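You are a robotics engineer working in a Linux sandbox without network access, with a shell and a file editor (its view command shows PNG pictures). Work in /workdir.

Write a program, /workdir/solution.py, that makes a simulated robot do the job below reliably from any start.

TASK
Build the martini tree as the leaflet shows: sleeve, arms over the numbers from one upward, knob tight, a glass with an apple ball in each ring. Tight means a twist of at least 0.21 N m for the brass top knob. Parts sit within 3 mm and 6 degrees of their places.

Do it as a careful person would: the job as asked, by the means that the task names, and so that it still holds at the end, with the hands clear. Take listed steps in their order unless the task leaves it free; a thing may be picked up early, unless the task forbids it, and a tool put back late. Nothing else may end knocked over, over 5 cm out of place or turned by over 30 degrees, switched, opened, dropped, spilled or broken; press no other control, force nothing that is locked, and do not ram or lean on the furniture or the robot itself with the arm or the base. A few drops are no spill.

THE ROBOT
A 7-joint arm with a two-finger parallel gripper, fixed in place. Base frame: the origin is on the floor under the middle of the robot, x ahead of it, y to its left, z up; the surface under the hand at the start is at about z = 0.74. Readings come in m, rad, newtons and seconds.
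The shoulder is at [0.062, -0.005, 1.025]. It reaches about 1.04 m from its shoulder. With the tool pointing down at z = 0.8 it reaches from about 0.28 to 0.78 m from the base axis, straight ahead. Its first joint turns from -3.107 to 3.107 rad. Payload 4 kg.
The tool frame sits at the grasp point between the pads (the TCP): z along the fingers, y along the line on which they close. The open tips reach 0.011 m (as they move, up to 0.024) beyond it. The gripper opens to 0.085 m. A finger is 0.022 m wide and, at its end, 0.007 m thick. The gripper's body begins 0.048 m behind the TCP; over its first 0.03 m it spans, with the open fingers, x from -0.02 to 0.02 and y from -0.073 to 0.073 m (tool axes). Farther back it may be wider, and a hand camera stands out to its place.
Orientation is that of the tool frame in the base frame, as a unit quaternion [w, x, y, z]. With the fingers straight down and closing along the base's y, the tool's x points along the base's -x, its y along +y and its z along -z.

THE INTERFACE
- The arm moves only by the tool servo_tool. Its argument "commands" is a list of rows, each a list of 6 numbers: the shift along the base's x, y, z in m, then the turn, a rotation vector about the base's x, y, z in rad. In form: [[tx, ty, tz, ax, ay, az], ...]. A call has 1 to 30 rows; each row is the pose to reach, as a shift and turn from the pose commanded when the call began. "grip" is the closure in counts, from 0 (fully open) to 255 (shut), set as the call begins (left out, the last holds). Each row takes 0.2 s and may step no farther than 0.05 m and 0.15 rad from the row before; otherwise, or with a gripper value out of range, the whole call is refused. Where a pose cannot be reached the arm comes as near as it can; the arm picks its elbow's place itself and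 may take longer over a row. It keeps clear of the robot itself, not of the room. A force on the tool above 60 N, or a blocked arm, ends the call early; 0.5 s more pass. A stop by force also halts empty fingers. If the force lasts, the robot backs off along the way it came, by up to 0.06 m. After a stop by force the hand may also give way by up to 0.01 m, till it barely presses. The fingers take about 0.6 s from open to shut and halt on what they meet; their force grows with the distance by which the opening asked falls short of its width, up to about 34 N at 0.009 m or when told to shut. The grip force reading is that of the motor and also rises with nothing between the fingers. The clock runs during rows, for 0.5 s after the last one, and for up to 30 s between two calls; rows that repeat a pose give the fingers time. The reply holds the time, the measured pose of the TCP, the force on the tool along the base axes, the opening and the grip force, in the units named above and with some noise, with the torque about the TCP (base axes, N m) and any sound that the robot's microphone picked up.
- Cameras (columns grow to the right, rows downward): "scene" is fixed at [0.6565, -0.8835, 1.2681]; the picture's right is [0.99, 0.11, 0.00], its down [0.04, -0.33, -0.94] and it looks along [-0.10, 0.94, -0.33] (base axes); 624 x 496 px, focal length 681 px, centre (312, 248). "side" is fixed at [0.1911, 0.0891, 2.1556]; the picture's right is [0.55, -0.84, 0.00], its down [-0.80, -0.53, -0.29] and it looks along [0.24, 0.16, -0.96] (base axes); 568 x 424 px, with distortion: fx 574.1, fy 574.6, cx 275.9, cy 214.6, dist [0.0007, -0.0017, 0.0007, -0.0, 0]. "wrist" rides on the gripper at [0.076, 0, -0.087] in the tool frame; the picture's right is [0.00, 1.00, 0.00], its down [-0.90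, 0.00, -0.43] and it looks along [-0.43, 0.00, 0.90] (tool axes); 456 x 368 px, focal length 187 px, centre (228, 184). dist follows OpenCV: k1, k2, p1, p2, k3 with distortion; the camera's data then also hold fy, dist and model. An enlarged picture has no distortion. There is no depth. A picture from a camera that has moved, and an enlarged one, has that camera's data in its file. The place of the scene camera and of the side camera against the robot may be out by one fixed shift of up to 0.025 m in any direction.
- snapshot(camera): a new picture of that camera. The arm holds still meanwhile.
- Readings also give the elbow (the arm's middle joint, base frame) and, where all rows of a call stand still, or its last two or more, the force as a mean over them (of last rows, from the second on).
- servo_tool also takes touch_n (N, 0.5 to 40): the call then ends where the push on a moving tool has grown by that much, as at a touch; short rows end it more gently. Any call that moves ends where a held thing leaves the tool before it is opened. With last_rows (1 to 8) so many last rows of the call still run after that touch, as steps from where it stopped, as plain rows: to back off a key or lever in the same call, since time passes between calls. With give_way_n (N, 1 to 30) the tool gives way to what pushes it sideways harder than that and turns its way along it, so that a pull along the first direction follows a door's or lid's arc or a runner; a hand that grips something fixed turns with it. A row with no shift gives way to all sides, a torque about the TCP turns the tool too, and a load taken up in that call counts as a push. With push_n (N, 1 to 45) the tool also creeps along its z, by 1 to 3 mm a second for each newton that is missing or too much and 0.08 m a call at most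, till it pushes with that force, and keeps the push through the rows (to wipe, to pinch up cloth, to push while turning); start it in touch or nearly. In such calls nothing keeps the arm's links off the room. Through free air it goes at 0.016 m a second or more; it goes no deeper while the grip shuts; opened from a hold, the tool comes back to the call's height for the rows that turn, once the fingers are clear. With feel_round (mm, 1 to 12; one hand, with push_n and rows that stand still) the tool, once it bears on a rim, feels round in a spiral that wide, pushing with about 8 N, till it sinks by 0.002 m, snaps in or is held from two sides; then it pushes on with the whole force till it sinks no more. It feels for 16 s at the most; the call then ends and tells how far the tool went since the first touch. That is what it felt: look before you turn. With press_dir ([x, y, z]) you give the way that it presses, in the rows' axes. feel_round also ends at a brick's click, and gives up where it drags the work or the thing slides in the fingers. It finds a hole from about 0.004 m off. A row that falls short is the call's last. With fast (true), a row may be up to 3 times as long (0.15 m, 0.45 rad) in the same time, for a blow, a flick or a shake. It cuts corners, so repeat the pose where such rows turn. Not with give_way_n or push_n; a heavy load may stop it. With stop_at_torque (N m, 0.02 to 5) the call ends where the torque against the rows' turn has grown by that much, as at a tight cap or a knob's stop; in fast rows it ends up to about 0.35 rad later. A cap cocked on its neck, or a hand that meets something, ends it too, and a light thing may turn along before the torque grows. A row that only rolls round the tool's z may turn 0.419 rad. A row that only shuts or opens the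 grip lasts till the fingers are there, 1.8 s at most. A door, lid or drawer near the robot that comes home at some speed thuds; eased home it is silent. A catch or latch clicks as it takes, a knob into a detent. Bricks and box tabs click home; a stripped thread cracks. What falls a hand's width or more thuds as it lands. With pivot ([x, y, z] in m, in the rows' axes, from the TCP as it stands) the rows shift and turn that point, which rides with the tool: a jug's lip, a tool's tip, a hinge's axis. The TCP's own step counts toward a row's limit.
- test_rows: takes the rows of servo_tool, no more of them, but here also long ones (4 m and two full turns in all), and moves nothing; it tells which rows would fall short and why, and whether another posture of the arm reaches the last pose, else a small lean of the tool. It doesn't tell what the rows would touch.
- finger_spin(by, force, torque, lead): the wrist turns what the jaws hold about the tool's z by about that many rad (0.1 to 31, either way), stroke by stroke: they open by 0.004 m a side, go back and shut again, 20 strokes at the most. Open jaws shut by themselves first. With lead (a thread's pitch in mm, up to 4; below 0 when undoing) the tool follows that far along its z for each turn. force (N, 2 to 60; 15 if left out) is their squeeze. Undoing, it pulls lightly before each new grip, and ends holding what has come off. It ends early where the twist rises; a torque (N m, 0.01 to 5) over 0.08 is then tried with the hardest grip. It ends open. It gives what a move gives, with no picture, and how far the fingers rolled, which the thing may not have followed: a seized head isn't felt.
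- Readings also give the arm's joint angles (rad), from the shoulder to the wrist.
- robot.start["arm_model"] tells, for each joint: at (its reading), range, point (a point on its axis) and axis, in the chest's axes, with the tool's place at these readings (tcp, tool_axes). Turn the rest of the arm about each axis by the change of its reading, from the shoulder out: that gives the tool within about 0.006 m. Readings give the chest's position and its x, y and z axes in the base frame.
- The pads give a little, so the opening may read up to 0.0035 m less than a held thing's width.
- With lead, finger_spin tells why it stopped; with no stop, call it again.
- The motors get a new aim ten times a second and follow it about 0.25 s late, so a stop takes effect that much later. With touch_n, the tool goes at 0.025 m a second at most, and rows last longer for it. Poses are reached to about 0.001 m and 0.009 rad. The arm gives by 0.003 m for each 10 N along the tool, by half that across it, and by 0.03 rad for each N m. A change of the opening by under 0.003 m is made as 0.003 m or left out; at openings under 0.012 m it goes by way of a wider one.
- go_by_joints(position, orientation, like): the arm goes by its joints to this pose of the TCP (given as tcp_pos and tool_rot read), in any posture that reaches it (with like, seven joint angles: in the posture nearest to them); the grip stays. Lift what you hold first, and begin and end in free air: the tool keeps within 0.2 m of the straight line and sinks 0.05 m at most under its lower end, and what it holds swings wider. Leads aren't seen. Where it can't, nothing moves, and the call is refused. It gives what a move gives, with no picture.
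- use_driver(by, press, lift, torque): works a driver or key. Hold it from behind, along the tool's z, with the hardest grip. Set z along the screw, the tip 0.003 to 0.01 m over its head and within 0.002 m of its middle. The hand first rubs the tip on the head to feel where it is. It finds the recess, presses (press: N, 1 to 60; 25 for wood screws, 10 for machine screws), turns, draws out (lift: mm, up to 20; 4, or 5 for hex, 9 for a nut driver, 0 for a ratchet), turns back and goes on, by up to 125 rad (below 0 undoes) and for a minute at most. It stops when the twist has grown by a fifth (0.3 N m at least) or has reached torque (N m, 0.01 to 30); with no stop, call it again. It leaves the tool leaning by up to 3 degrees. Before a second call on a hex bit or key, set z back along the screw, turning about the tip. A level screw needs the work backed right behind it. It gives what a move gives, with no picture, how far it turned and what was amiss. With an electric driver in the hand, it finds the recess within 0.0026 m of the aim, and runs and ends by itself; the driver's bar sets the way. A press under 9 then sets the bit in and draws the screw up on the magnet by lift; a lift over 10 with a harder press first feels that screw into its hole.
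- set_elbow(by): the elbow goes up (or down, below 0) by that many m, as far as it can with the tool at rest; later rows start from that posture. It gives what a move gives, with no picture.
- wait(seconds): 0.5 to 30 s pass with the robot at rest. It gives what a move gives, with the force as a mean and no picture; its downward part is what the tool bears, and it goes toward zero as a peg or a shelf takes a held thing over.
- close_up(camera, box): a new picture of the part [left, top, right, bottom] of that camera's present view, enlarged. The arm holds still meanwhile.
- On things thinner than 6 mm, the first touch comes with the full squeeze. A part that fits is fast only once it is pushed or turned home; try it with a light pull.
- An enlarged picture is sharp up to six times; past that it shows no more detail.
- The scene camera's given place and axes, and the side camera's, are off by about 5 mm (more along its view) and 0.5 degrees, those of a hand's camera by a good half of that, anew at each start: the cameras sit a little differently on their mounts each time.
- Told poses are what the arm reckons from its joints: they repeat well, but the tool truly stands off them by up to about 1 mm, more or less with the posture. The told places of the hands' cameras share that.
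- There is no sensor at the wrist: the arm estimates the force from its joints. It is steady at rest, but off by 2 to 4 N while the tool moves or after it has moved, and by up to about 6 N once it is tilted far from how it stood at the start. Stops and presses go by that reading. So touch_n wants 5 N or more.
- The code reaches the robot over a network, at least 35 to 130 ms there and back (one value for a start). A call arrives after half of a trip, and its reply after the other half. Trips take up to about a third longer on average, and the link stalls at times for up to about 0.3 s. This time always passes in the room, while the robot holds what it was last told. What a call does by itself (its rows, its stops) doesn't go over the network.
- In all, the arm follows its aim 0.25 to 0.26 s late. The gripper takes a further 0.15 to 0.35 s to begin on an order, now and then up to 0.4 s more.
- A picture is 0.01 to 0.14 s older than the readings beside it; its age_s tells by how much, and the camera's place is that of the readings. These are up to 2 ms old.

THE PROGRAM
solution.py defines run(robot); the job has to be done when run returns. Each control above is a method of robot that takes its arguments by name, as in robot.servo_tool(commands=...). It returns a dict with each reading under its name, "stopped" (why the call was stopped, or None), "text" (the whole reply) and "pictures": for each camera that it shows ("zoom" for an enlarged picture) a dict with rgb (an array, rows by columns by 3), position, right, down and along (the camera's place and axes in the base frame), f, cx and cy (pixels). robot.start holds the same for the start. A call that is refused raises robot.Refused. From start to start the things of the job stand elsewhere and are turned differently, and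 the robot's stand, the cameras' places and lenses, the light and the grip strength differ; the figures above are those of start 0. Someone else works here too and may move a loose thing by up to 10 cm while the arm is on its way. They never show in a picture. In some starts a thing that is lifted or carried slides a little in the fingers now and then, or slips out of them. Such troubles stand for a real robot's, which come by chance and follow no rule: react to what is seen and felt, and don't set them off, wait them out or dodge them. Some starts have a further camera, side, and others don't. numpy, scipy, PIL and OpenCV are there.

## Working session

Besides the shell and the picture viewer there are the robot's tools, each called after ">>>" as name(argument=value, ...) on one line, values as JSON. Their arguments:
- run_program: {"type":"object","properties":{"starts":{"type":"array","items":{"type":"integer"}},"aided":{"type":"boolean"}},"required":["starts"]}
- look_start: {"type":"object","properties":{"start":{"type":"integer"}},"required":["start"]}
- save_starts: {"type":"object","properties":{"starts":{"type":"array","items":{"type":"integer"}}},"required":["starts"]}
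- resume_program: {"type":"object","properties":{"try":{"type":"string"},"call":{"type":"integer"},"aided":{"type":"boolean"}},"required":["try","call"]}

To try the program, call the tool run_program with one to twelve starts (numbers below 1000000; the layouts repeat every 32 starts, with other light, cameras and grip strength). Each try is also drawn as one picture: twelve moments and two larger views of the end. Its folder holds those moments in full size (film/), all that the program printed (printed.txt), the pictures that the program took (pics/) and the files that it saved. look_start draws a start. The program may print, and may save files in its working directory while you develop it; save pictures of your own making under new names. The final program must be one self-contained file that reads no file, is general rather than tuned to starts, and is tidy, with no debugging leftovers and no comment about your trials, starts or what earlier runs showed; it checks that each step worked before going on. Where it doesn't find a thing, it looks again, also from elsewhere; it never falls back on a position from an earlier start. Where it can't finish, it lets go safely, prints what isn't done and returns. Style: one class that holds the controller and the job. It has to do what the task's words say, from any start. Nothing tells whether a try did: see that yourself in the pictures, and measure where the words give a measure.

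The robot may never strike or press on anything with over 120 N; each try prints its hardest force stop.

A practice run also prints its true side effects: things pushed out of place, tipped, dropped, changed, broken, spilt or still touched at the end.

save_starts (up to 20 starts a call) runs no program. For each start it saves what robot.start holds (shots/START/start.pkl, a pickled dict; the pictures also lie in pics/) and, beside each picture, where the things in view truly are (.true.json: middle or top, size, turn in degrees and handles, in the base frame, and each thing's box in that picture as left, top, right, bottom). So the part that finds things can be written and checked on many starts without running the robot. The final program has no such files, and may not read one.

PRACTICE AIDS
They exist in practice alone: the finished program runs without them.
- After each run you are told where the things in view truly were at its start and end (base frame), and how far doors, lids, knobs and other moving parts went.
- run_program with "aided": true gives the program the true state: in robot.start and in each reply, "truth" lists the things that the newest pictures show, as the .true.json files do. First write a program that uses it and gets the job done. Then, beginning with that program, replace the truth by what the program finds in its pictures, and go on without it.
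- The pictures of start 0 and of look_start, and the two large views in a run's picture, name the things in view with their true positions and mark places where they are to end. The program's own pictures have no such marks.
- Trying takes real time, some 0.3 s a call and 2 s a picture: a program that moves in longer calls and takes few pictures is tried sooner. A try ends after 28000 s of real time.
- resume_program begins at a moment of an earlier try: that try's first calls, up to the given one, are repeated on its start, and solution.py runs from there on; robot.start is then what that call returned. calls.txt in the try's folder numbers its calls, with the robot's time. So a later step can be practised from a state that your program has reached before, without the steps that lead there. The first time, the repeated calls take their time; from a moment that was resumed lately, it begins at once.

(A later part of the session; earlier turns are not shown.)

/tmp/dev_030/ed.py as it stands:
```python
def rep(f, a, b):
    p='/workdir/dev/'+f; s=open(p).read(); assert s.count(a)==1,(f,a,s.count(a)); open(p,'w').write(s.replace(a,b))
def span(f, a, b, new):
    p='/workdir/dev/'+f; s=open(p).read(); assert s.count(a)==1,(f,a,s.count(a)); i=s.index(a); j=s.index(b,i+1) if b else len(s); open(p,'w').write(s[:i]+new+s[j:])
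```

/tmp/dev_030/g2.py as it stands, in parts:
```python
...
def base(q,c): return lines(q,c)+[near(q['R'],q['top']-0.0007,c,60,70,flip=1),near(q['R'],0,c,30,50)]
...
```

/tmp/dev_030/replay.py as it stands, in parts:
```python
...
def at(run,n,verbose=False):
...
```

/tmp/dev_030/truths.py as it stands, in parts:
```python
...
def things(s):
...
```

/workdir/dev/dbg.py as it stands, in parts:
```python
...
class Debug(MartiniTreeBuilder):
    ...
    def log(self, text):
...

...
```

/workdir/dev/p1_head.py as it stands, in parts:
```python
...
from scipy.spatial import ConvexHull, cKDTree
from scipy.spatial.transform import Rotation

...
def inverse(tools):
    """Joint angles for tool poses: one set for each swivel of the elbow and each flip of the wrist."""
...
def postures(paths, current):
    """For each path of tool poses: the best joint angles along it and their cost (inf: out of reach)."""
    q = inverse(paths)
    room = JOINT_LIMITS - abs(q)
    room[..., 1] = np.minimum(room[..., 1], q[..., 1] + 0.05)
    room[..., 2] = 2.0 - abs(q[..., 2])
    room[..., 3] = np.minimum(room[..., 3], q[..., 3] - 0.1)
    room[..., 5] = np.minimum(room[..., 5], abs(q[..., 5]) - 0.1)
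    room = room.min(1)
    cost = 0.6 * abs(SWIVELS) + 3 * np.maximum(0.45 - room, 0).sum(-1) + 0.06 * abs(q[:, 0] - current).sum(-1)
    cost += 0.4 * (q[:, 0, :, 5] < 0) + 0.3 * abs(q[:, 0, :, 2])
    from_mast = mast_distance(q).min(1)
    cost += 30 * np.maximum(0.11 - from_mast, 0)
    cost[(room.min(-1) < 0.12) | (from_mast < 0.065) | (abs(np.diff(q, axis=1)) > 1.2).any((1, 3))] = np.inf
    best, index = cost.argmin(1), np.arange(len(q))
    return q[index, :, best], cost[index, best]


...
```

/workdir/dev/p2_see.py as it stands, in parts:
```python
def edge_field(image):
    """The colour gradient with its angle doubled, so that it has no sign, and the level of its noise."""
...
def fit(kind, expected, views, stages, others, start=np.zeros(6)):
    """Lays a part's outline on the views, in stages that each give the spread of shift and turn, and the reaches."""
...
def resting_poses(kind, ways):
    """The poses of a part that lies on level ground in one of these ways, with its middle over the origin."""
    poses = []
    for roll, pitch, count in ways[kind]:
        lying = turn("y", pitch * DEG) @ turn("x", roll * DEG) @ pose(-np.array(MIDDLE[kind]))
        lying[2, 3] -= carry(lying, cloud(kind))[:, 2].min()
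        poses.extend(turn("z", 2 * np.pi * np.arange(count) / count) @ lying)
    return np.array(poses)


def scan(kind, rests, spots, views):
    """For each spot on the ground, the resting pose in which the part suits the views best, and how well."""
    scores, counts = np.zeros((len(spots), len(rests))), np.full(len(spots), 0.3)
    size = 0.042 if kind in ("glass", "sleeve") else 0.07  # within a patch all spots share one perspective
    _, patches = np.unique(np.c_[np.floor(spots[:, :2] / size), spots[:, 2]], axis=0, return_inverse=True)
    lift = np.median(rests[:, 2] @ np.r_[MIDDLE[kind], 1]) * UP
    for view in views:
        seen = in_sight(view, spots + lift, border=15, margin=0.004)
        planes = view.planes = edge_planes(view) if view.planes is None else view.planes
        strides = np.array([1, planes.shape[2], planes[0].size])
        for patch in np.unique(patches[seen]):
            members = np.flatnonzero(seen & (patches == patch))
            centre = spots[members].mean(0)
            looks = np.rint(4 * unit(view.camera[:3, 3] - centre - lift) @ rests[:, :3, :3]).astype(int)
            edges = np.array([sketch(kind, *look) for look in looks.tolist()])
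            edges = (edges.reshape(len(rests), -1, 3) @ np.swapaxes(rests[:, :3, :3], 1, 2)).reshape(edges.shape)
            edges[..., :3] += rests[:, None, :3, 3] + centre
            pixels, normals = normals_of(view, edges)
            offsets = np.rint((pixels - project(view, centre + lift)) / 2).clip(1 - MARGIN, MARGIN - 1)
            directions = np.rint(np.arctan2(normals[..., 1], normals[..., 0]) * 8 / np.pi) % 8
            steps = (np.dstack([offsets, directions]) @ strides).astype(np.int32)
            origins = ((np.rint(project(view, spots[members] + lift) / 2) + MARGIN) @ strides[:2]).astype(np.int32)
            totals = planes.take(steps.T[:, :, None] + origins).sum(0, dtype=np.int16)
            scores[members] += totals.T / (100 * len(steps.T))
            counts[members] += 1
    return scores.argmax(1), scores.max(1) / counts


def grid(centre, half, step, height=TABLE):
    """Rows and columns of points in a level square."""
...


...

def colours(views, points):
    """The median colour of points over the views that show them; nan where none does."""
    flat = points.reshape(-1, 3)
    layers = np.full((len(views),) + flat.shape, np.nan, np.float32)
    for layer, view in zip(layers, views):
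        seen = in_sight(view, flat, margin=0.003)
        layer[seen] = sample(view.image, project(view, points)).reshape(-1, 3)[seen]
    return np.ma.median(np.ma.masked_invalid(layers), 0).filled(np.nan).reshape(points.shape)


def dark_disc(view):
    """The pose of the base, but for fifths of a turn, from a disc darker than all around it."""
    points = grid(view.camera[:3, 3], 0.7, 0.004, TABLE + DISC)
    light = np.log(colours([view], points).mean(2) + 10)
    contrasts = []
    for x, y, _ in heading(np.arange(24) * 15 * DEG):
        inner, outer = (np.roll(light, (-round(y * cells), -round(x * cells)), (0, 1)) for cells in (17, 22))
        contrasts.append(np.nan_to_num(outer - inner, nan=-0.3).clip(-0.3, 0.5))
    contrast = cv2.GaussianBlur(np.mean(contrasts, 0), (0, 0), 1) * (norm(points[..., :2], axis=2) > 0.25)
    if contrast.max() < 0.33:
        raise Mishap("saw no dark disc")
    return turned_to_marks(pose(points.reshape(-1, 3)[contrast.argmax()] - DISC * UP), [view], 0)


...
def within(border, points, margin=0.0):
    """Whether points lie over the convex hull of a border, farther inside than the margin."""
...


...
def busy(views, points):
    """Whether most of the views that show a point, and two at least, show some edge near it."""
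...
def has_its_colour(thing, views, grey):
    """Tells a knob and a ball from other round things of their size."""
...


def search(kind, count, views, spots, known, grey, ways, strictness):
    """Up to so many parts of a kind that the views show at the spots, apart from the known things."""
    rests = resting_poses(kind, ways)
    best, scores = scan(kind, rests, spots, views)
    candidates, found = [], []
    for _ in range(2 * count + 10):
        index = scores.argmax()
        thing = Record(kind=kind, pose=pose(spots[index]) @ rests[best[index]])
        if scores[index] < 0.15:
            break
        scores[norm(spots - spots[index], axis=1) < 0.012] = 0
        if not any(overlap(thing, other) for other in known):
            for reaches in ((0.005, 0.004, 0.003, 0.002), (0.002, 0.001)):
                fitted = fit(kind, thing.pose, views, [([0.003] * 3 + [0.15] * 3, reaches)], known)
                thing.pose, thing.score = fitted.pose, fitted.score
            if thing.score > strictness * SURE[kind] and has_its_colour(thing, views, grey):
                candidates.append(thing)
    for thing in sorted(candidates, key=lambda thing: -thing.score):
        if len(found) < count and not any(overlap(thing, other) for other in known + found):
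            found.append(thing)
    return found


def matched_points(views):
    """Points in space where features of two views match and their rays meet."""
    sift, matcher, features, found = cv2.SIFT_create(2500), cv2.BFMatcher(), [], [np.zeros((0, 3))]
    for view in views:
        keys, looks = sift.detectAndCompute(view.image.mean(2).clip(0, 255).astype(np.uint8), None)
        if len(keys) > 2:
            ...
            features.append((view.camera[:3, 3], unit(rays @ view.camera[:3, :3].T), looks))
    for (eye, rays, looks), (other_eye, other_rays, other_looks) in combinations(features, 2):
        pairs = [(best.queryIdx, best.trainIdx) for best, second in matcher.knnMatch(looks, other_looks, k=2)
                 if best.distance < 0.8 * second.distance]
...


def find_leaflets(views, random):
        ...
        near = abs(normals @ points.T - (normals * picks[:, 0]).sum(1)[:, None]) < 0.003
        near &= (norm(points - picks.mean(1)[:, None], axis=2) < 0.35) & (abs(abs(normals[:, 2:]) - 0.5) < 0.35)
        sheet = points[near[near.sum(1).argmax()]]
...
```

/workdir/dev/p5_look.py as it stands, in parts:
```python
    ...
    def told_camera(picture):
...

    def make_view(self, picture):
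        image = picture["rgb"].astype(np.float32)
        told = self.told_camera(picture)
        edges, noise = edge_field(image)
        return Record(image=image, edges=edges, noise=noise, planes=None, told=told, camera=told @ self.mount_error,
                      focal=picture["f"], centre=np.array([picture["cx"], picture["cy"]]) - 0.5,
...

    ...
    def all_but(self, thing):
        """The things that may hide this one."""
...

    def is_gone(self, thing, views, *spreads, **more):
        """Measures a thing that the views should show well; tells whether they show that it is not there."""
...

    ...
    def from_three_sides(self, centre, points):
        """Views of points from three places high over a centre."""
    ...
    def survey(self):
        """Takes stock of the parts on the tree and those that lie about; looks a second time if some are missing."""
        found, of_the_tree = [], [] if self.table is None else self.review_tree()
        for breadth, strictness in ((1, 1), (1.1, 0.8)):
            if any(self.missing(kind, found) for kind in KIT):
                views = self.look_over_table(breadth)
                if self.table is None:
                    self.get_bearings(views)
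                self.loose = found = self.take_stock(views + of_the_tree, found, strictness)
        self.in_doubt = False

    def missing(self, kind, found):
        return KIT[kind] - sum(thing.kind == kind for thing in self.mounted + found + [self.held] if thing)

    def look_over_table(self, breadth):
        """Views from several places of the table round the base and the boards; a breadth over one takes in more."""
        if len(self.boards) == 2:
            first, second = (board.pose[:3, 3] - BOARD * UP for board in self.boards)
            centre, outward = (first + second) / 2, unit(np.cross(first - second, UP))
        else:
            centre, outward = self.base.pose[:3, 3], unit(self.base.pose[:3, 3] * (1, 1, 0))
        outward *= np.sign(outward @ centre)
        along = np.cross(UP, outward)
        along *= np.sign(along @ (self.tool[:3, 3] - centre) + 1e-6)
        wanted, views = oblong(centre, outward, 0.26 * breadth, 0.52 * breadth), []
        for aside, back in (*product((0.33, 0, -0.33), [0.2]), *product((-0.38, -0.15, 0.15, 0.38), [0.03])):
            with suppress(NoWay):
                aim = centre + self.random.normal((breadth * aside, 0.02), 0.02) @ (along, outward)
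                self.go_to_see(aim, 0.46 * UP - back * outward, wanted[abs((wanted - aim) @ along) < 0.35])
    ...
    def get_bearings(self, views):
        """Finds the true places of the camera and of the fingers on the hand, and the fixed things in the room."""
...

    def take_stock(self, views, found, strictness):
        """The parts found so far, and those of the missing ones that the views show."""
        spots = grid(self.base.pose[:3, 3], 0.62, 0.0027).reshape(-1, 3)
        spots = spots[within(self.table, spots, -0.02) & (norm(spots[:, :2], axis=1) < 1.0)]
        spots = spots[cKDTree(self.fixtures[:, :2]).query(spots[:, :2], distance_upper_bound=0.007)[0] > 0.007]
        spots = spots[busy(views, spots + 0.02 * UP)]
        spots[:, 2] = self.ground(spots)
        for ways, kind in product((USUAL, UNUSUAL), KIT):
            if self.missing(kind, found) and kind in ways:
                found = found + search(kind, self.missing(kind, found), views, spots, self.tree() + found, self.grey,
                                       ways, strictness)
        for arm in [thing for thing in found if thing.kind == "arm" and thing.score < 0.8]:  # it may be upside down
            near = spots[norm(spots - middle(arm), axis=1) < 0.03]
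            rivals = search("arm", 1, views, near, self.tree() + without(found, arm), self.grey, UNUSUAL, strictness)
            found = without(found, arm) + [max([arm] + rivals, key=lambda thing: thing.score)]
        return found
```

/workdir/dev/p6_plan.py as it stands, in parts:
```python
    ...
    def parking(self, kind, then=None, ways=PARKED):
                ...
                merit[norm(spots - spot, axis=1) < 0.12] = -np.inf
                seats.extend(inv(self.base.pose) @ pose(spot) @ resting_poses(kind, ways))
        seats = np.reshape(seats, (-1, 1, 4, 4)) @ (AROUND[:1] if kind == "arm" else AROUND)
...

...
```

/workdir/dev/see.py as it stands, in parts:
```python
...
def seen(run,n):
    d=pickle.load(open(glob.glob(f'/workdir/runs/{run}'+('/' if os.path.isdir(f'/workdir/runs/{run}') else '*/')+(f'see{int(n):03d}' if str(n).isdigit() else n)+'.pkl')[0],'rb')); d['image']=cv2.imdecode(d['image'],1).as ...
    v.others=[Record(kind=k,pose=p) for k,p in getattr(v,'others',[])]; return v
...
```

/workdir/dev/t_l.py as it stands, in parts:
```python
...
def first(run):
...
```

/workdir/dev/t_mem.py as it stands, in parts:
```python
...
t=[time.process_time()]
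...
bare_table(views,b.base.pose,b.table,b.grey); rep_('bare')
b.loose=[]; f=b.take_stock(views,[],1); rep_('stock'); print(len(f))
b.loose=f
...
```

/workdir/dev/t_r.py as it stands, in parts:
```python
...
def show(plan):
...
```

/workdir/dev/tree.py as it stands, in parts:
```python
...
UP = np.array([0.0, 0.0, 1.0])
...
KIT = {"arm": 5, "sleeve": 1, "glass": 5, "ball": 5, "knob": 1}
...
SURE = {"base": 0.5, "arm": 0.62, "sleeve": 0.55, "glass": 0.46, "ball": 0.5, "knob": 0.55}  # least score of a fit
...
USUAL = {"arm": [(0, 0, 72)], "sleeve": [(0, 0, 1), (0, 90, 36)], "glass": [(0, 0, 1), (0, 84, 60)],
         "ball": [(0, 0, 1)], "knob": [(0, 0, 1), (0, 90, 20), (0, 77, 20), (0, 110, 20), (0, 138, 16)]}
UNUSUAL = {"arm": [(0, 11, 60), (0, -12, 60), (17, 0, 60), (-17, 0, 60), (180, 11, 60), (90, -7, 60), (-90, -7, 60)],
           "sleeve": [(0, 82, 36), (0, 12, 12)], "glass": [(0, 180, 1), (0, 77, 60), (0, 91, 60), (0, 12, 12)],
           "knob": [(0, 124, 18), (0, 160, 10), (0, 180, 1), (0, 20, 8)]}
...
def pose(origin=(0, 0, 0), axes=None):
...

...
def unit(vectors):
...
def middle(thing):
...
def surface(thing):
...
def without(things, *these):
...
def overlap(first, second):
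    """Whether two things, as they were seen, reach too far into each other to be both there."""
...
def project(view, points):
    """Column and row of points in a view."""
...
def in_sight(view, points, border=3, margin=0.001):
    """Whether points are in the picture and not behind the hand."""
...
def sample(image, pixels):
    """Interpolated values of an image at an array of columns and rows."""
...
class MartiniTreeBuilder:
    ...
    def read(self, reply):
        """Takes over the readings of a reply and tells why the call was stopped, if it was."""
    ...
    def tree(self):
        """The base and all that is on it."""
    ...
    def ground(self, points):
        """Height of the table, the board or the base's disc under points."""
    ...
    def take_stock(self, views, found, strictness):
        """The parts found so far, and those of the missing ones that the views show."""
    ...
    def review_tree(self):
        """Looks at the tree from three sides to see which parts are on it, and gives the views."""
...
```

View /workdir/dev/t.png

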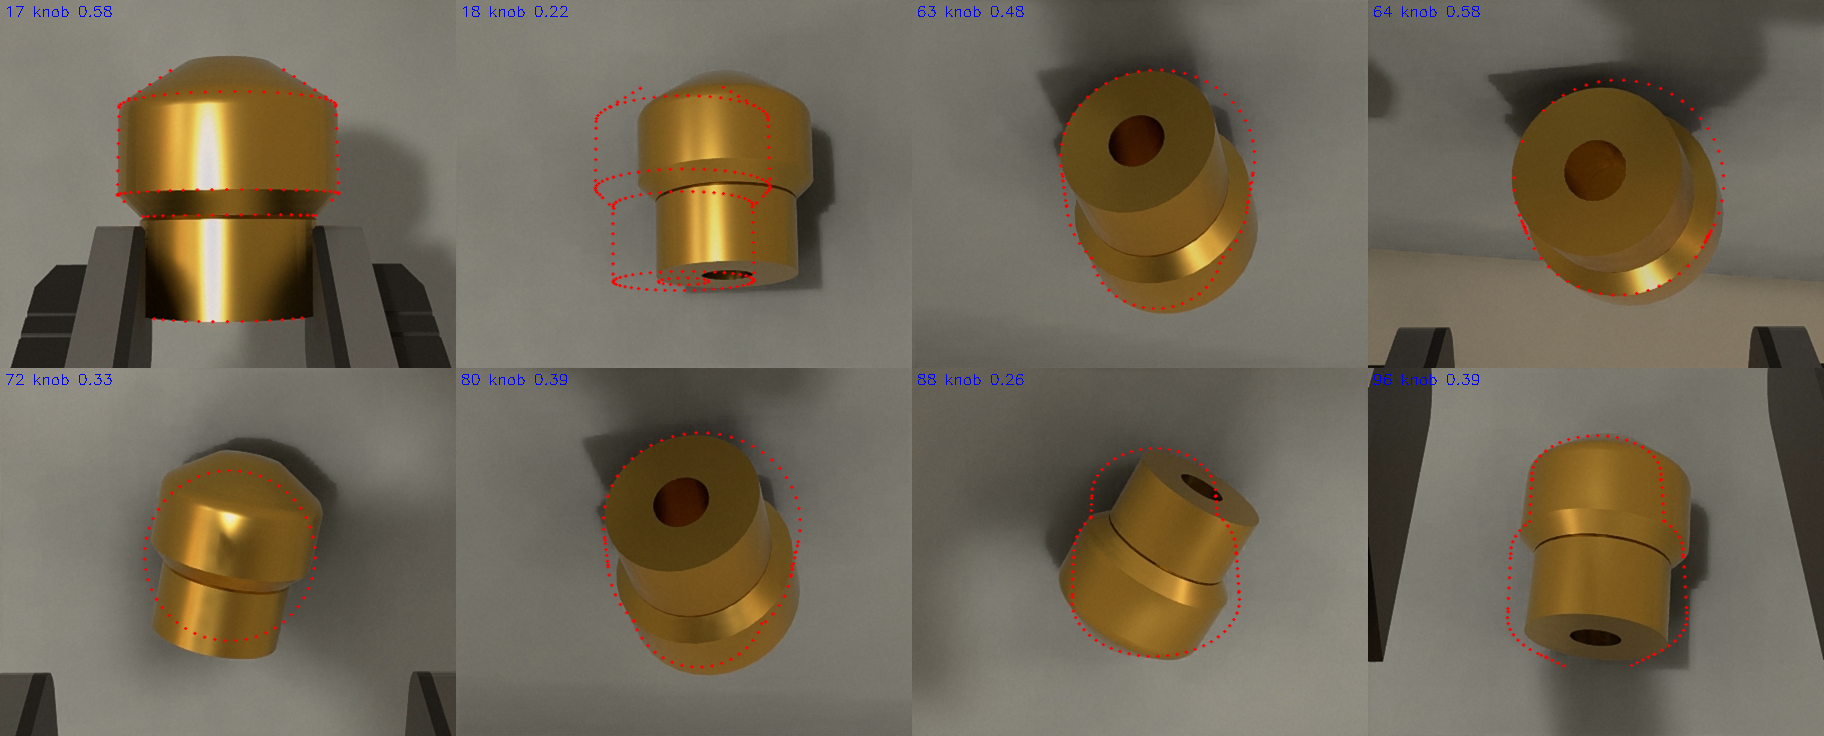

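```bash
cd /workdir; export OMP_NUM_THREADS=1; cat > /tmp/e12.py <<'E'
exec(open('/workdir/dev/ed.py').read())
rep('p2_see.py','for roll, pitch, count in ways[kind]:','for roll, pitch, count in ways:')
rep('p6_plan.py','resting_poses(kind, ways))','resting_poses(kind, ways[kind]))')
rep('p2_see.py','''"""For each spot on the ground, the resting pose in which the part suits the views best, and how well."""
    scores, counts = np.zeros((len(spots), len(rests))), np.full(len(spots), 0.3)''','''"""For each spot on the ground and each resting pose, how well the part would suit the views there."""
    scores, counts = np.zeros((len(spots), len(rests)), np.float32), np.full((len(spots), 1), 0.3, np.float32)''')
rep('p2_see.py','    return scores.argmax(1), scores.max(1) / counts','    return scores / counts')
span('p2_see.py','def search(kind','            for reaches in ((0.005','''def search(kind, count, views, spots, known, grey, ways, strictness, thorough=False):
    """Up to so many parts of a kind that the views show at the spots, apart from the known things.

    At each likely spot it tries the most likely way to lie; a thorough search tries the others as well.
    """
    rests = resting_poses(kind, ways)
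    axes = rests[:, :3, [0 if kind == "arm" else 2, 2]]
    scores = scan(kind, rests, spots, views)
    candidates, found = [], []
    for _ in range(2 * count + 10 if len(spots) else 0):
        spot, rest = np.unravel_index(scores.argmax(), scores.shape)
        if scores[spot, rest] < 0.15:
            break
        alike = norm(axes - axes[rest], axis=1).max(1) < (0.5 if thorough else np.inf)
        scores[np.ix_(norm(spots - spots[spot], axis=1) < (0.03 if thorough else 0.012), alike)] = 0
        thing = Record(kind=kind, pose=pose(spots[spot]) @ rests[rest])
        if not any(overlap(thing, other) for other in known):
''')
span('p5_look.py','        for ways, kind in product((USUAL, UNUSUAL), KIT):',None,'''        for ways, kind in product((USUAL, UNUSUAL), KIT):
            if self.missing(kind, found) and kind in ways:
                found = found + search(kind, self.missing(kind, found), views, spots, self.tree() + found, self.grey,
                                       ways[kind], strictness)
        for thing in [thing for thing in found if thing.kind == "knob" or thing.kind == "arm" and thing.score < 0.8]:
            others, near = without(found, thing), spots[norm(spots - middle(thing), axis=1) < 0.03]
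            rivals = search(thing.kind, 1, views, near, self.tree() + others, self.grey,
                            USUAL[thing.kind] + UNUSUAL[thing.kind], strictness, thorough=True)
            found = others + [max([thing] + rivals, key=lambda rival: rival.score)]
        return found
''')
# memory
rep('p5_look.py','''        image = picture["rgb"].astype(np.float32)
        told = self.told_camera(picture)
        edges, noise = edge_field(image)
''','''        image, told = picture["rgb"].clip(0, 255).astype(np.uint8), self.told_camera(picture)
        edges, noise = edge_field(picture["rgb"].astype(np.float32))
''')
span('p2_see.py','def colours(views, points):','def dark_disc','''def colours(views, points):
    """The median colour of points over the views that show them; nan where none does."""
    flat = points.reshape(-1, 3)
    layers, counts = np.full((len(views),) + flat.shape, np.nan, np.float32), np.zeros(len(flat), int)
    for layer, view in zip(layers, views):
        seen = in_sight(view, flat, margin=0.003)
        layer[seen] = sample(view.image, project(view, points)).reshape(-1, 3)[seen]
        counts += seen
    layers.sort(0)
    return layers[[(counts - 1) // 2, counts // 2], np.arange(len(flat))].mean(0).reshape(points.shape)


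''')
span('p2_see.py','def matched_points(views):','    for (eye, rays, looks), (other_eye','''def features_of(view):
    """The place of a view's camera, the rays to its features, and their looks; it is searched in strips, to save memory."""
    light, pixels, looks = cv2.cvtColor(view.image, cv2.COLOR_RGB2GRAY), [], []
    for left in range(0, light.shape[1], 456):
        keys, described = cv2.SIFT_create(1100).detectAndCompute(light[:, left:left + 480], None)
        pixels += [(key.pt[0] + left, key.pt[1]) for key in keys]
        looks += list(described) if keys else []
    rays = np.c_[(np.reshape(pixels, (-1, 2)) - view.centre) / view.focal, np.ones(len(pixels))]
    return view.camera[:3, 3], unit(rays @ view.camera[:3, :3].T), np.array(looks)


def matched_points(views):
    """Points in space where features of two views match and their rays meet."""
    matcher, found = cv2.BFMatcher(), [np.zeros((0, 3))]
    features = [seen for seen in map(features_of, views) if len(seen[1]) > 2]
''')
rep('see.py',"v.edges,v.noise=edge_field(v.image); v.planes=None","v.edges,v.noise=edge_field(v.image); v.image=v.image.astype(np.uint8); v.planes=None")
E
python /tmp/e12.py; python dev/make.py; grep -n "\.image" dev/p*.py | cut -c1-170; python dev/t_mem.py 040_start32; cat dev/lib.py | head -20
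```

```text
dev/p1_head.py:404:    seen = ((pixels > border) & (pixels < np.array(view.image.shape[1::-1]) - 1 - border)).all(1)
dev/p2_see.py:206:        layer[seen] = sample(view.image, project(view, points)).reshape(-1, 3)[seen]
dev/p2_see.py:400:    light, pixels, looks = cv2.cvtColor(view.image, cv2.COLOR_RGB2GRAY), [], []
import         now 91 peak 91 cpu 0.0
views          now 236 peak 244 cpu 0.9
[(733, 1368, 3), (733, 1368, 3), (733, 1368, 3), (733, 1368, 3), (733, 1368, 3), (733, 1368, 3), (733, 1368, 3), (734, 912, 3), (734, 912, 3), (734, 912, 3)] float32
builder        now 238 peak 238 cpu 0.0
calibrate      now 239 peak 239 cpu 0.4
leaflets       now 268 peak 375 cpu 4.2
[3626, 3029] [array([0.73, 0.55, 0.87]), array([0.74, 0.54, 0.86])]
boards         now 269 peak 269 cpu 0.5
table          now 270 peak 270 cpu 0.1
bare           now 271 peak 271 cpu 0.3
stock          now 318 peak 369 cpu 37.8
17
choose         now 284 peak 417 cpu 0.8
# exec this: loads the program pieces and the dataset helpers
import sys,time,glob,os
sys.path.insert(0,'/workdir/dev')
def source(): return ''.join(open(f).read() for f in sorted(glob.glob('/workdir/dev/p[0-9]_*.py')))
open('/workdir/dev/tree.py','w').write(source())
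exec(compile(source(),'/workdir/dev/tree.py','exec'))
import data; from data import STARTS,bgr; from mont import mont; from truths import things as true_things
np.set_printoptions(precision=3,suppress=True,linewidth=170)
def load(s,name,err=np.eye(4)):
    v=data.load(s,name)
    if name[:4] in('surv','over'):
        im=v.image; H,W=368,456
        for r in range(2):
            for c in range(im.shape[1]//W):
                t=im[r*H:(r+1)*H,c*W:(c+1)*W]
                if c: t*=np.median((im[r*H:(r+1)*H,c*W-1]+1)/(t[:,0]+1))
                elif r: t*=np.median((im[r*H-1,c*W:(c+1)*W]+1)/(t[0]+1))
    v.edges,v.noise=edge_field(v.image); v.planes=None; v.camera=v.told@err
    return v
def true_pose(t):
```

```bash
cd /workdir; export OMP_NUM_THREADS=1; cat > /tmp/e13.py <<'E'
exec(open('/workdir/dev/ed.py').read())
rep('p2_see.py','(norm(points - picks.mean(1)[:, None], axis=2) < 0.35)','(cdist(picks.mean(1), points) < 0.35)')
rep('p1_head.py','from scipy.spatial.transform','from scipy.spatial.distance import cdist\nfrom scipy.spatial.transform')
rep('p2_see.py','    return scores / counts','    scores /= counts\n    return scores')
rep('p1_head.py','''    q = inverse(paths)
    room = JOINT''','''    if len(paths) > 100:  # in batches, to save memory
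        batches = [postures(paths[first:first + 100], current) for first in range(0, len(paths), 100)]
        return map(np.concatenate, zip(*batches))
    q = inverse(paths)
    room = JOINT''')
rep('p2_see.py','''The place of a view's camera, the rays to its features, and their looks; it is searched in strips, to save memory.''','''The place of a view's camera, the rays to its features and their looks; searched in strips, to save memory.''')
E
python /tmp/e13.py; python dev/make.py; python dev/t_mem.py 040_start32 > /tmp/o1 & cat > dev/t_knob.py <<'E'
exec(open('/workdir/dev/replay.py').read())
run=sys.argv[1]; kind=sys.argv[2]
ns=sorted({int(os.path.basename(f)[4:].split('_')[0]) for f in glob.glob(f'/workdir/runs/{run}/surv*_*.pkl')})
ck=sorted(int(os.path.basename(f)[2:-4]) for f in glob.glob(f'/workdir/runs/{run}/ck*.pkl'))
for n in ns[int(sys.argv[3]):int(sys.argv[4])]:
    views=[seen(run,os.path.basename(f)[:-4]) for f in glob.glob(f'/workdir/runs/{run}/surv{n}_*.pkl')]
    b=at(run,[c for c in ck if c>=n][0]); old=[t for t in b.loose if t.kind==kind]; t0=time.time()
    f=b.take_stock(views,[t for t in b.loose if t.kind!=kind],1)
    print(n,[(round(t.score,2),t.pose[:3,2].round(2)) for t in old],'->',[(round(t.score,2),(middle(t)*1000).round(),t.pose[:3,2].round(2)) for t in f if t.kind==kind],round(time.time()-t0),flush=True)
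E
python dev/t_knob.py 040_start36 knob 0 12; cat /tmp/o1
```

```text
104 [(np.float64(0.81), array([-0.35,  0.45, -0.82]))] -> [(np.float64(0.8), array([520.,  76., 756.]), array([-0.35,  0.45, -0.82]))] 11
259 [(np.float64(0.58), array([ 0.28, -0.95,  0.09]))] -> [(np.float64(0.71), array([452., 438., 756.]), array([-0.44,  0.05,  0.89]))] 10
519 [(np.float64(0.64), array([-0.14,  0.25,  0.96]))] -> [(np.float64(0.66), array([456., 446., 754.]), array([-0.32,  0.95, -0.04]))] 12
603 [(np.float64(0.58), array([ 0.09, -0.98,  0.16]))] -> [(np.float64(0.68), array([456., 444., 756.]), array([-0.16,  0.31,  0.94]))] 13
688 [(np.float64(0.73), array([-0.31,  0.29,  0.91]))] -> [(np.float64(0.73), array([457., 444., 756.]), array([-0.31,  0.29,  0.9 ]))] 12
773 [(np.float64(0.57), array([ 0.39, -0.88,  0.25]))] -> [(np.float64(0.66), array([457., 440., 759.]), array([-0.33, -0.08,  0.94]))] 9
860 [(np.float64(0.62), array([ 0.12, -0.98,  0.16]))] -> [(np.float64(0.74), array([457., 444., 757.]), array([-0.3 ,  0.27,  0.91]))] 10
945 [(np.float64(0.55), array([ 0.04, -0.96,  0.26]))] -> [(np.float64(0.65), array([456., 445., 755.]), array([-0.32,  0.95, -0.04]))] 13
1030 [(np.float64(0.59), array([ 0.11, -0.96,  0.25]))] -> [(np.float64(0.73), array([457., 444., 756.]), array([-0.32,  0.24,  0.92]))] 9
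1115 [(np.float64(0.68), array([-0.34,  0.29,  0.9 ]))] -> [(np.float64(0.68), array([457., 444., 757.]), array([-0.33,  0.28,  0.9 ]))] 13
1200 [(np.float64(0.59), array([ 0.07, -0.98,  0.2 ]))] -> [(np.float64(0.68), array([456., 445., 755.]), array([-0.32,  0.95, -0.04]))] 8
1285 [(np.float64(0.69), array([-0.31,  0.21,  0.93]))] -> [(np.float64(0.69), array([457., 444., 755.]), array([-0.31,  0.2 ,  0.93]))] 12
import         now 91 peak 91 cpu 0.0
views          now 236 peak 244 cpu 1.0
[(733, 1368, 3), (733, 1368, 3), (733, 1368, 3), (733, 1368, 3), (733, 1368, 3), (733, 1368, 3), (733, 1368, 3), (734, 912, 3), (734, 912, 3), (734, 912, 3)] float32
builder        now 238 peak 238 cpu 0.0
calibrate      now 239 peak 239 cpu 0.4
leaflets       now 260 peak 285 cpu 3.7
[3626, 3029] [array([0.73, 0.55, 0.87]), array([0.74, 0.54, 0.86])]
boards         now 262 peak 262 cpu 0.5
table          now 262 peak 262 cpu 0.2
bare           now 263 peak 263 cpu 0.3
stock          now 320 peak 370 cpu 36.3
17
choose         now 322 peak 322 cpu 0.6
```

```bash
cd /workdir; python - <<'E'
import glob,re,collections,numpy as np
S=collections.defaultdict(list)
for f in sorted(glob.glob('runs/03[0-9]*/log.txt')+glob.glob('runs/040*/log.txt')):
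    for l in open(f):
        if 'STOCK' in l:
            for k,s,t in re.findall(r' ([a-z])(0\.\d\d)\[[^\]]*\]<(\d+)',l): S[k].append((float(s),int(t)))
            break
for k,v in S.items():
    a=np.array(v); print(k,len(v),np.percentile(a[:,0],[0,2,10,25,50,75,100]))
print(sorted(S['k']))
print([x for x in sorted(S['a']) if x[0]<0.8])
E
```

```text
a 243 [0.72 0.75 0.8  0.84 0.86 0.89 0.93]
s 48 [0.74   0.7588 0.777  0.8275 0.87   0.9025 0.95  ]
g 255 [0.48  0.53  0.594 0.65  0.72  0.77  0.82 ]
b 253 [0.62 0.67 0.72 0.76 0.79 0.83 0.88]
k 50 [0.69   0.69   0.76   0.81   0.83   0.8775 0.91  ]
[(0.69, 145), (0.69, 146), (0.73, 1), (0.75, 1), (0.76, 1), (0.76, 1), (0.77, 92), (0.8, 1), (0.8, 1), (0.8, 1), (0.8, 1), (0.81, 1), (0.81, 1), (0.81, 2), (0.81, 145), (0.82, 0), (0.82, 0), (0.82, 0), (0.82, 0), (0.82, 1), (0.82, 1), (0.82, 1), (0.82, 1), (0.83, 1), (0.83, 1), (0.83, 1), (0.83, 2), (0.83, 2), (0.84, 1), (0.84, 1), (0.84, 2), (0.85, 1), (0.86, 1), (0.86, 1), (0.87, 1), (0.87, 1), (0.87, 1), (0.88, 1), (0.88, 1), (0.88, 1), (0.88, 2), (0.89, 0), (0.89, 0), (0.89, 1), (0.9, 1), (0.9, 1), (0.9, 1), (0.9, 1), (0.91, 1), (0.91, 1)]
[(0.72, 0), (0.73, 0), (0.74, 1), (0.74, 7), (0.75, 0), (0.75, 4), (0.75, 7), (0.75, 90), (0.76, 1), (0.77, 0), (0.77, 0), (0.77, 0), (0.77, 7), (0.78, 4), (0.79, 0), (0.79, 0), (0.79, 5), (0.79, 5), (0.79, 5), (0.79, 5), (0.79, 5), (0.79, 7)]
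```

```bash
cd /workdir; export OMP_NUM_THREADS=1; cat > /tmp/e14.py <<'E'
exec(open('/workdir/dev/ed.py').read())
span('p2_see.py','def search(kind','def features_of','''def search(kind, tries, views, spots, known, ways, thorough=False):
    """Fits of a part at its likeliest spots, apart from the known things; the best first.

    At each spot it tries the likeliest way to lie; a thorough search tries the other ways as well.
    """
    rests = resting_poses(kind, ways)
    axes = rests[:, :3, [0 if kind == "arm" else 2, 2]]
    scores, found = scan(kind, rests, spots, views), []
    for _ in range(tries):
        if scores.max(initial=0) < 0.15:
            break
        spot, rest = np.unravel_index(scores.argmax(), scores.shape)
        alike = norm(axes - axes[rest], axis=1).max(1) < (0.5 if thorough else np.inf)
        scores[np.ix_(norm(spots - spots[spot], axis=1) < (0.03 if thorough else 0.012), alike)] = 0
        thing = Record(kind=kind, pose=pose(spots[spot]) @ rests[rest])
        if not any(overlap(thing, other) for other in known):
            for reaches in ((0.005, 0.004, 0.003, 0.002), (0.002, 0.001)):
                fitted = fit(kind, thing.pose, views, [([0.003] * 3 + [0.15] * 3, reaches)], known)
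                thing.pose, thing.score = fitted.pose, fitted.score
            found.append(thing)
    return sorted(found, key=lambda thing: -thing.score)


''')
span('p5_look.py','        found, of_the_tree = [], []','    def missing(','''        found, of_the_tree = [], [] if self.table is None else self.review_tree()
        for breadth, strictness in ((1, 1), (1.1, 0.8)):
            if any(self.missing(kind, found) for kind in KIT):
                views = self.look_over_table(breadth)
                if self.table is None:
                    self.get_bearings(views)
                new = self.take_stock(views + of_the_tree, found, strictness)
                self.loose = found + new
                for thing in new:
                    if thing.score < 0.8 and (thing.kind in ("arm", "knob") or self.setbacks > 3):
                        self.look_closer(thing, views)
                found = self.loose
        self.in_doubt = False

    def look_closer(self, thing, earlier):
        """Settles by close views from three sides which way round a part lies, and whether it is one at all."""
        spots = grid(middle(thing), 0.025, 0.0027).reshape(-1, 3)
        spots[:, 2] = self.ground(spots)
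        ways = USUAL[thing.kind] + UNUSUAL.get(thing.kind, [])
        rivals = search(thing.kind, 14, earlier, spots, self.all_but(thing), ways, thorough=True)
        with suppress(NoWay):
            views = self.from_three_sides(middle(thing), surface(thing))
            if self.is_gone(thing, views, 0.003, 0.1, 0.1, guesses=[one.pose for one in [thing] + rivals]):
                self.loose = without(self.loose, thing)

''')
span('p5_look.py','    def take_stock(self',None,'''    def take_stock(self, views, found, strictness):
        """Those of the parts not found so far that the views show."""
        spots = grid(self.base.pose[:3, 3], 0.62, 0.0027).reshape(-1, 3)
        spots = spots[within(self.table, spots, -0.02) & (norm(spots[:, :2], axis=1) < 1.0)]
        spots = spots[cKDTree(self.fixtures[:, :2]).query(spots[:, :2], distance_upper_bound=0.007)[0] > 0.007]
        spots = spots[busy(views, spots + 0.02 * UP)]
        spots[:, 2] = self.ground(spots)
        known, new = self.tree() + found, []
        for ways, kind in product((USUAL, UNUSUAL), KIT):
            count = self.missing(kind, found + new) if kind in ways else 0
            for thing in search(kind, 2 * count + 10, views, spots, known + new, ways[kind]) if count else ():
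                if (self.missing(kind, found + new) and thing.score > strictness * SURE[kind]
                        and has_its_colour(thing, views, self.grey)
                        and not any(overlap(thing, other) for other in known + new)):
                    new.append(thing)
        return new
''')
E
python /tmp/e14.py; python dev/make.py; sed -i 's/b.loose=\[\]; f=b.take_stock/b.loose=[]; f=b.take_stock/' dev/t_mem.py; python dev/t_mem.py 040_start32 | tail -3 & dev/lg 040_start46 558 600 150 | grep -v "go_by\|WATCH" | awk 'NR<22 || NR>30'; wait
```

```text
 560 958.7 SEE 97 glass 0.82 d[ 0. -0.6 0.3] r[-0.4 0.5 0. ] at[869.3 173.2 739. ] tilt 0.3
 561 958.7 sv [ 0.3 0.3 -54.7 -9.2 7.3 -0.3] {'touch_n': 8} -> p[863.4 172.7 860.5] F[ 1.4 -1.8 -1.5] w68.0/0
 563 962.1 SEE 98 glass 0.82 d[-0. -0.1 -0. ] r[-0.1 0.2 0. ] at[869.1 173. 739. ] tilt 0.5
 564 962.1 sv [ 0.1 -0.1 -25. -0.9 2.7 -0.7] {'touch_n': 8} -> p[863.8 172.6 834.9] F[ 1.7 -2.9 0. ] w67.5/0
 565 964.3 sv [0. 0. 0. 0. 0. 0.] {'grip': 110} -> p[864. 172.4 836.2] F[ 0.1 -2.5 0.4] w55.3/27
 566 965.5 sv [ 0.2 -0.1 79.6 -0.4 0.2 1.5] {} -> p[864.1 172.2 915. ] F[ 0.3 -1. -1.5] w54.5/22
 567 968.1 SEE 99 glass(held) 0.69 d[-0.7 2.5 0.5] r[-0.7 -0.5 0.1] at[869. 174.5 818.3] tilt 0.9
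 567 968.1 CHECKPOINT ck567 STEP glass 3 held glass
 573 979.4 SEE 100 glass(held) 0.60 d[-1.4 -0.6 -1.6] r[-0.5 -3.3 0. ] at[499.3 392.2 937. ] tilt 3.4
 574 979.4 SEE 101 arm 0.87 d[-0.2 -1.1 0.1] r[ 0. 0. -0.2] at[539.5 234. 906.5] tilt 0.2
 575 979.4 sv [ 46.1 -74. 2.4 8.4 59.3 -1.1] {'touch_n': 8} -> p[ 539.1 323.5 1037.7] F[ 0.3 -1.5 -0.1] w54.0/20
 576 984.5 sv [ 0.1 0. -21. -1. 0.8 -0.2] {'touch_n': 6} -> p[ 539.2 323.5 1017. ] F[ 0.9 -0.3 -1.1] w54.0/20
 577 986.1 sv [ 0.1 0. -19.1 -0.5 0.5 -0.1] {'touch_n': 5} -> p[ 539.4 323.4 1011.4] F[ 0.8 -1.4 2.8] w54.0/20 STOP row 4: 
 578 987.5 sv [ 0.9 0.3 5.1 -1.5 1.4 -2.1] {'touch_n': 6} -> p[ 540.4 324.2 1016.5] F[ 0. -1.6 0.1] w54.0/21
 579 988.6 sv [ -0. -0.1 -19. 1.1 -1. 1.6] {'touch_n': 5} -> p[ 540.6 324.4 1010.9] F[ 2.2 -1.7 0.3] w54.0/20 STOP row 5: 
 580 990.2 sv [-1.9 -0.3 5.6 1.9 -2.3 5.1] {'touch_n': 6} -> p[ 538.6 323.8 1016.6] F[ 1.2 -1.8 -2. ] w54.0/20
 581 991.1 sv [ 0. 0.1 -19. 0.6 -0.3 -1.3] {'touch_n': 5} -> p[ 538.7 323.9 1011.3] F[ 2.3 -0.8 0.2] w54.0/20 STOP row 4: 
 582 992.6 sv [ 1.2 -1.5 5.2 2.7 -3.8 -3.6] {'touch_n': 6} -> p[ 539.7 322.4 1016.8] F[ 1.2 -0.3 0.6] w54.0/20
 583 993.5 sv [ 0.1 0. -19.1 -0.8 1.5 0.5] {'touch_n': 5} -> p[ 539.8 322.2 1011.7] F[ 0.2 -1.9 1. ] w54.0/21 STOP row 5: 
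 584 995.0 sv [ 0.4 2.7 4.8 -2.1 1.8 1.3] {'touch_n': 6} -> p[ 540.3 324.5 1016. ] F[ 0.7 -0.3 -1.1] w54.0/20
 585 996.0 sv [ -0. 0.1 -18.8 -0.8 1.3 -0.3] {'touch_n': 5} -> p[ 540.1 324.3 1010.9] F[ 1. -2. 0.1] w54.0/21 STOP row 5: 
 598 1011.5 SEE 102 glass(held) 0.65 d[-1.5 -0.9 -1.3] r[-1.4 3. -0. ] at[479.5 377. 937.7] tilt 3.3
 599 1011.5 SEE 103 arm 0.87 d[0.5 0.1 0.1] r[0. 0. 0.1] at[540. 234.1 906.5] tilt 0.2
 600 1011.5 sv [ 55.3 -60.3 1.6 25.4 -51.8 -1.6] {'touch_n': 8} -> p[ 537.7 323.2 1038.9] F[ 0.4 0.3 -1.4] w54.0/20
stock          now 322 peak 329 cpu 31.7
17
choose         now 323 peak 323 cpu 0.6
```

```bash
cd /workdir; dev/lg 040_start49 160 190 150 | grep -v "go_by\|WATCH"; grep "PICK arm" runs/040_start49/log.txt; grep CALIB runs/040_start49/log.txt
```

```text
 160 249.2 SEE 11 arm(held) 0.81 d[-0. 0.6 -0.2] r[ 0.4 -0.2 0.2] at[328.9 459. 826.9] tilt 0.2
 160 249.2 CHECKPOINT ck160 STEP arm 0 held arm
 166 256.4 SEE 12 arm(held) 0.84 d[0.8 1.8 0.7] r[-0.2 0.2 0.1] at[506.6 159.6 996.8] tilt 0.2
 168 256.4 SEE 13 base 0.69 d[ 0.2 -0.2 -0. ] r[-0. 0. 0.] at[523.8 239.7 739.5] tilt 0.0
 169 256.4 sv [17.2 80. -0.3 3. 1.3 -1.1] {} -> p[ 520.6 226.7 1032.4] F[ 3.6 -2.6 0.4] w27.5/21
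 170 259.7 SEE 14 arm(held) 0.75 d[ 0.3 -0.1 -0.4] r[-0. -0.1 -0.2] at[524.4 239.8 996.8] tilt 0.3
 171 259.7 sv [ -0.2 0. -32.3 0.8 2.8 1.5] {'touch_n': 6} -> p[520.2 226.7 999.5] F[0.7 2. 1.5] w27.5/21
 172 262.3 SEE 15 arm(held) 0.75 d[-0.1 0.3 -0.4] r[ 0. -0.1 0.1] at[523.7 240.2 963.5] tilt 0.2
 173 262.3 sv [ 0.1 -0.3 -18.6 -0.8 0.4 -1.8] {'touch_n': 5} -> p[520.7 227. 989.9] F[ 3.9 -0.7 0.4] w27.5/21 STOP row 6: 
 174 264.6 sv [-1.2 -0.8 10.1 0.4 -4.2 -2.2] {'touch_n': 6} -> p[ 519.6 225.8 1000.2] F[ 2.3 -1.5 0.1] w27.5/21
 175 265.7 SEE 16 arm(held) 0.78 d[-0. 0.1 0.1] r[ 0.2 0.1 -0.1] at[523.1 239.3 964.3] tilt 0.2
 176 265.7 sv [ -0. 0.1 -19.1 -2.7 -2.3 1.1] {'touch_n': 5} -> p[520.3 226.4 986.1] F[4.5 1.9 0.1] w27.5/21 STOP row 7: 
 177 268.2 sv [ 0.7 -0.6 13.8 -5. -0. 0.2] {'touch_n': 6} -> p[ 519.5 225. 1000.4] F[ 2.1 -1.5 0.8] w27.5/20
 178 269.6 SEE 17 arm(held) 0.80 d[0.2 0.4 0.3] r[ 0.8 -0.3 -0.3] at[523.4 238.7 964.8] tilt 0.8
 179 269.6 sv [ 0.5 0.3 -19.2 -13.6 6.5 4.8] {'touch_n': 5} -> p[520.5 226.5 988.5] F[-0.1 1.2 1.5] w27.5/21 STOP row 6: 
 180 271.9 sv [-0.5 1.1 11.4 -5.5 3.8 1.6] {'touch_n': 6} -> p[ 519.9 227. 1000.6] F[ 2.4 -2.6 0. ] w27.5/21
 181 273.1 SEE 18 arm(held) 0.79 d[-0. -0.2 -0.2] r[ 0.7 0. -0.2] at[523.4 239.9 964.5] tilt 0.3
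 182 273.1 sv [ 0.1 0.8 -18.9 -10.9 -0.9 3.6] {'touch_n': 5} -> p[520.3 227.1 990.1] F[ 1.9 -0.8 2.1] w27.5/21 STOP row 6: 
 183 275.5 sv [-0.6 -1.3 10.1 -6.5 1.4 5.6] {'touch_n': 6} -> p[519.4 225.6 999.6] F[ 2.4 -0.9 0.9] w27.5/21
 184 276.7 SEE 19 arm(held) 0.82 d[0.2 0. 0. ] r[-0.2 -0.1 0. ] at[522.8 238.1 963.3] tilt 0.6
 185 276.7 sv [ -0. -0.1 -18.9 5.3 -0.2 -1.3] {'touch_n': 5} -> p[520.4 226.9 984. ] F[ 1.7 -1. 1.7] w27.5/21 STOP row 8: 
 186 279.3 sv [ -0.2 0. -124.8 3.5 -0.5 -3.3] {'touch_n': 10} -> p[520.4 227.1 860.4] F[4.5 0.7 2.8] w27.5/20
 187 285.1 sv [0. 0. 0. 0. 0. 0.] {'grip': 138} -> p[519.2 226.5 859.4] F[2.4 1. 0.4] w38.7/0
 188 286.3 sv [ -9.9 -49.6 49.1 -2.3 -1.9 2.3] {} -> p[510. 177.3 909.1] F[ 1.1 -0.6 0.9] w38.7/0
 189 288.2 SEE 20 arm 0.64 d[ 0. 0.3 -1.2] r[-0.4 0.3 -0.2] at[523.8 240.1 822.9] tilt 0.6
 189 288.2 CHECKPOINT ck189 STEP arm 1 
 189 288.2 PICK arm at [252.8 442.4 754.8] cost 1.7 lean 36 
 142  206.9 PICK arm at [293.  489.6 754.7] cost 2.1 lean 48 
 189  288.2 PICK arm at [252.8 442.4 754.8] cost 1.7 lean 36 
 223  333.4 PICK arm at [212.5 395.1 754.9] cost 2.2 lean 36 
 325  457.4 PICK arm at [172.7 347.8 755.1] cost 2.3 lean 12 
 358  504.8 PICK arm at [369.2 585.6 750.6] cost 3.7 lean -12 
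 108  116.7 CALIBRATED [ 0.4  0.4 -5.3 -1.5 -3.1  1.8] fingers [-1.1 -0.3  1.7] base [524.5 239.1 739.5]
```

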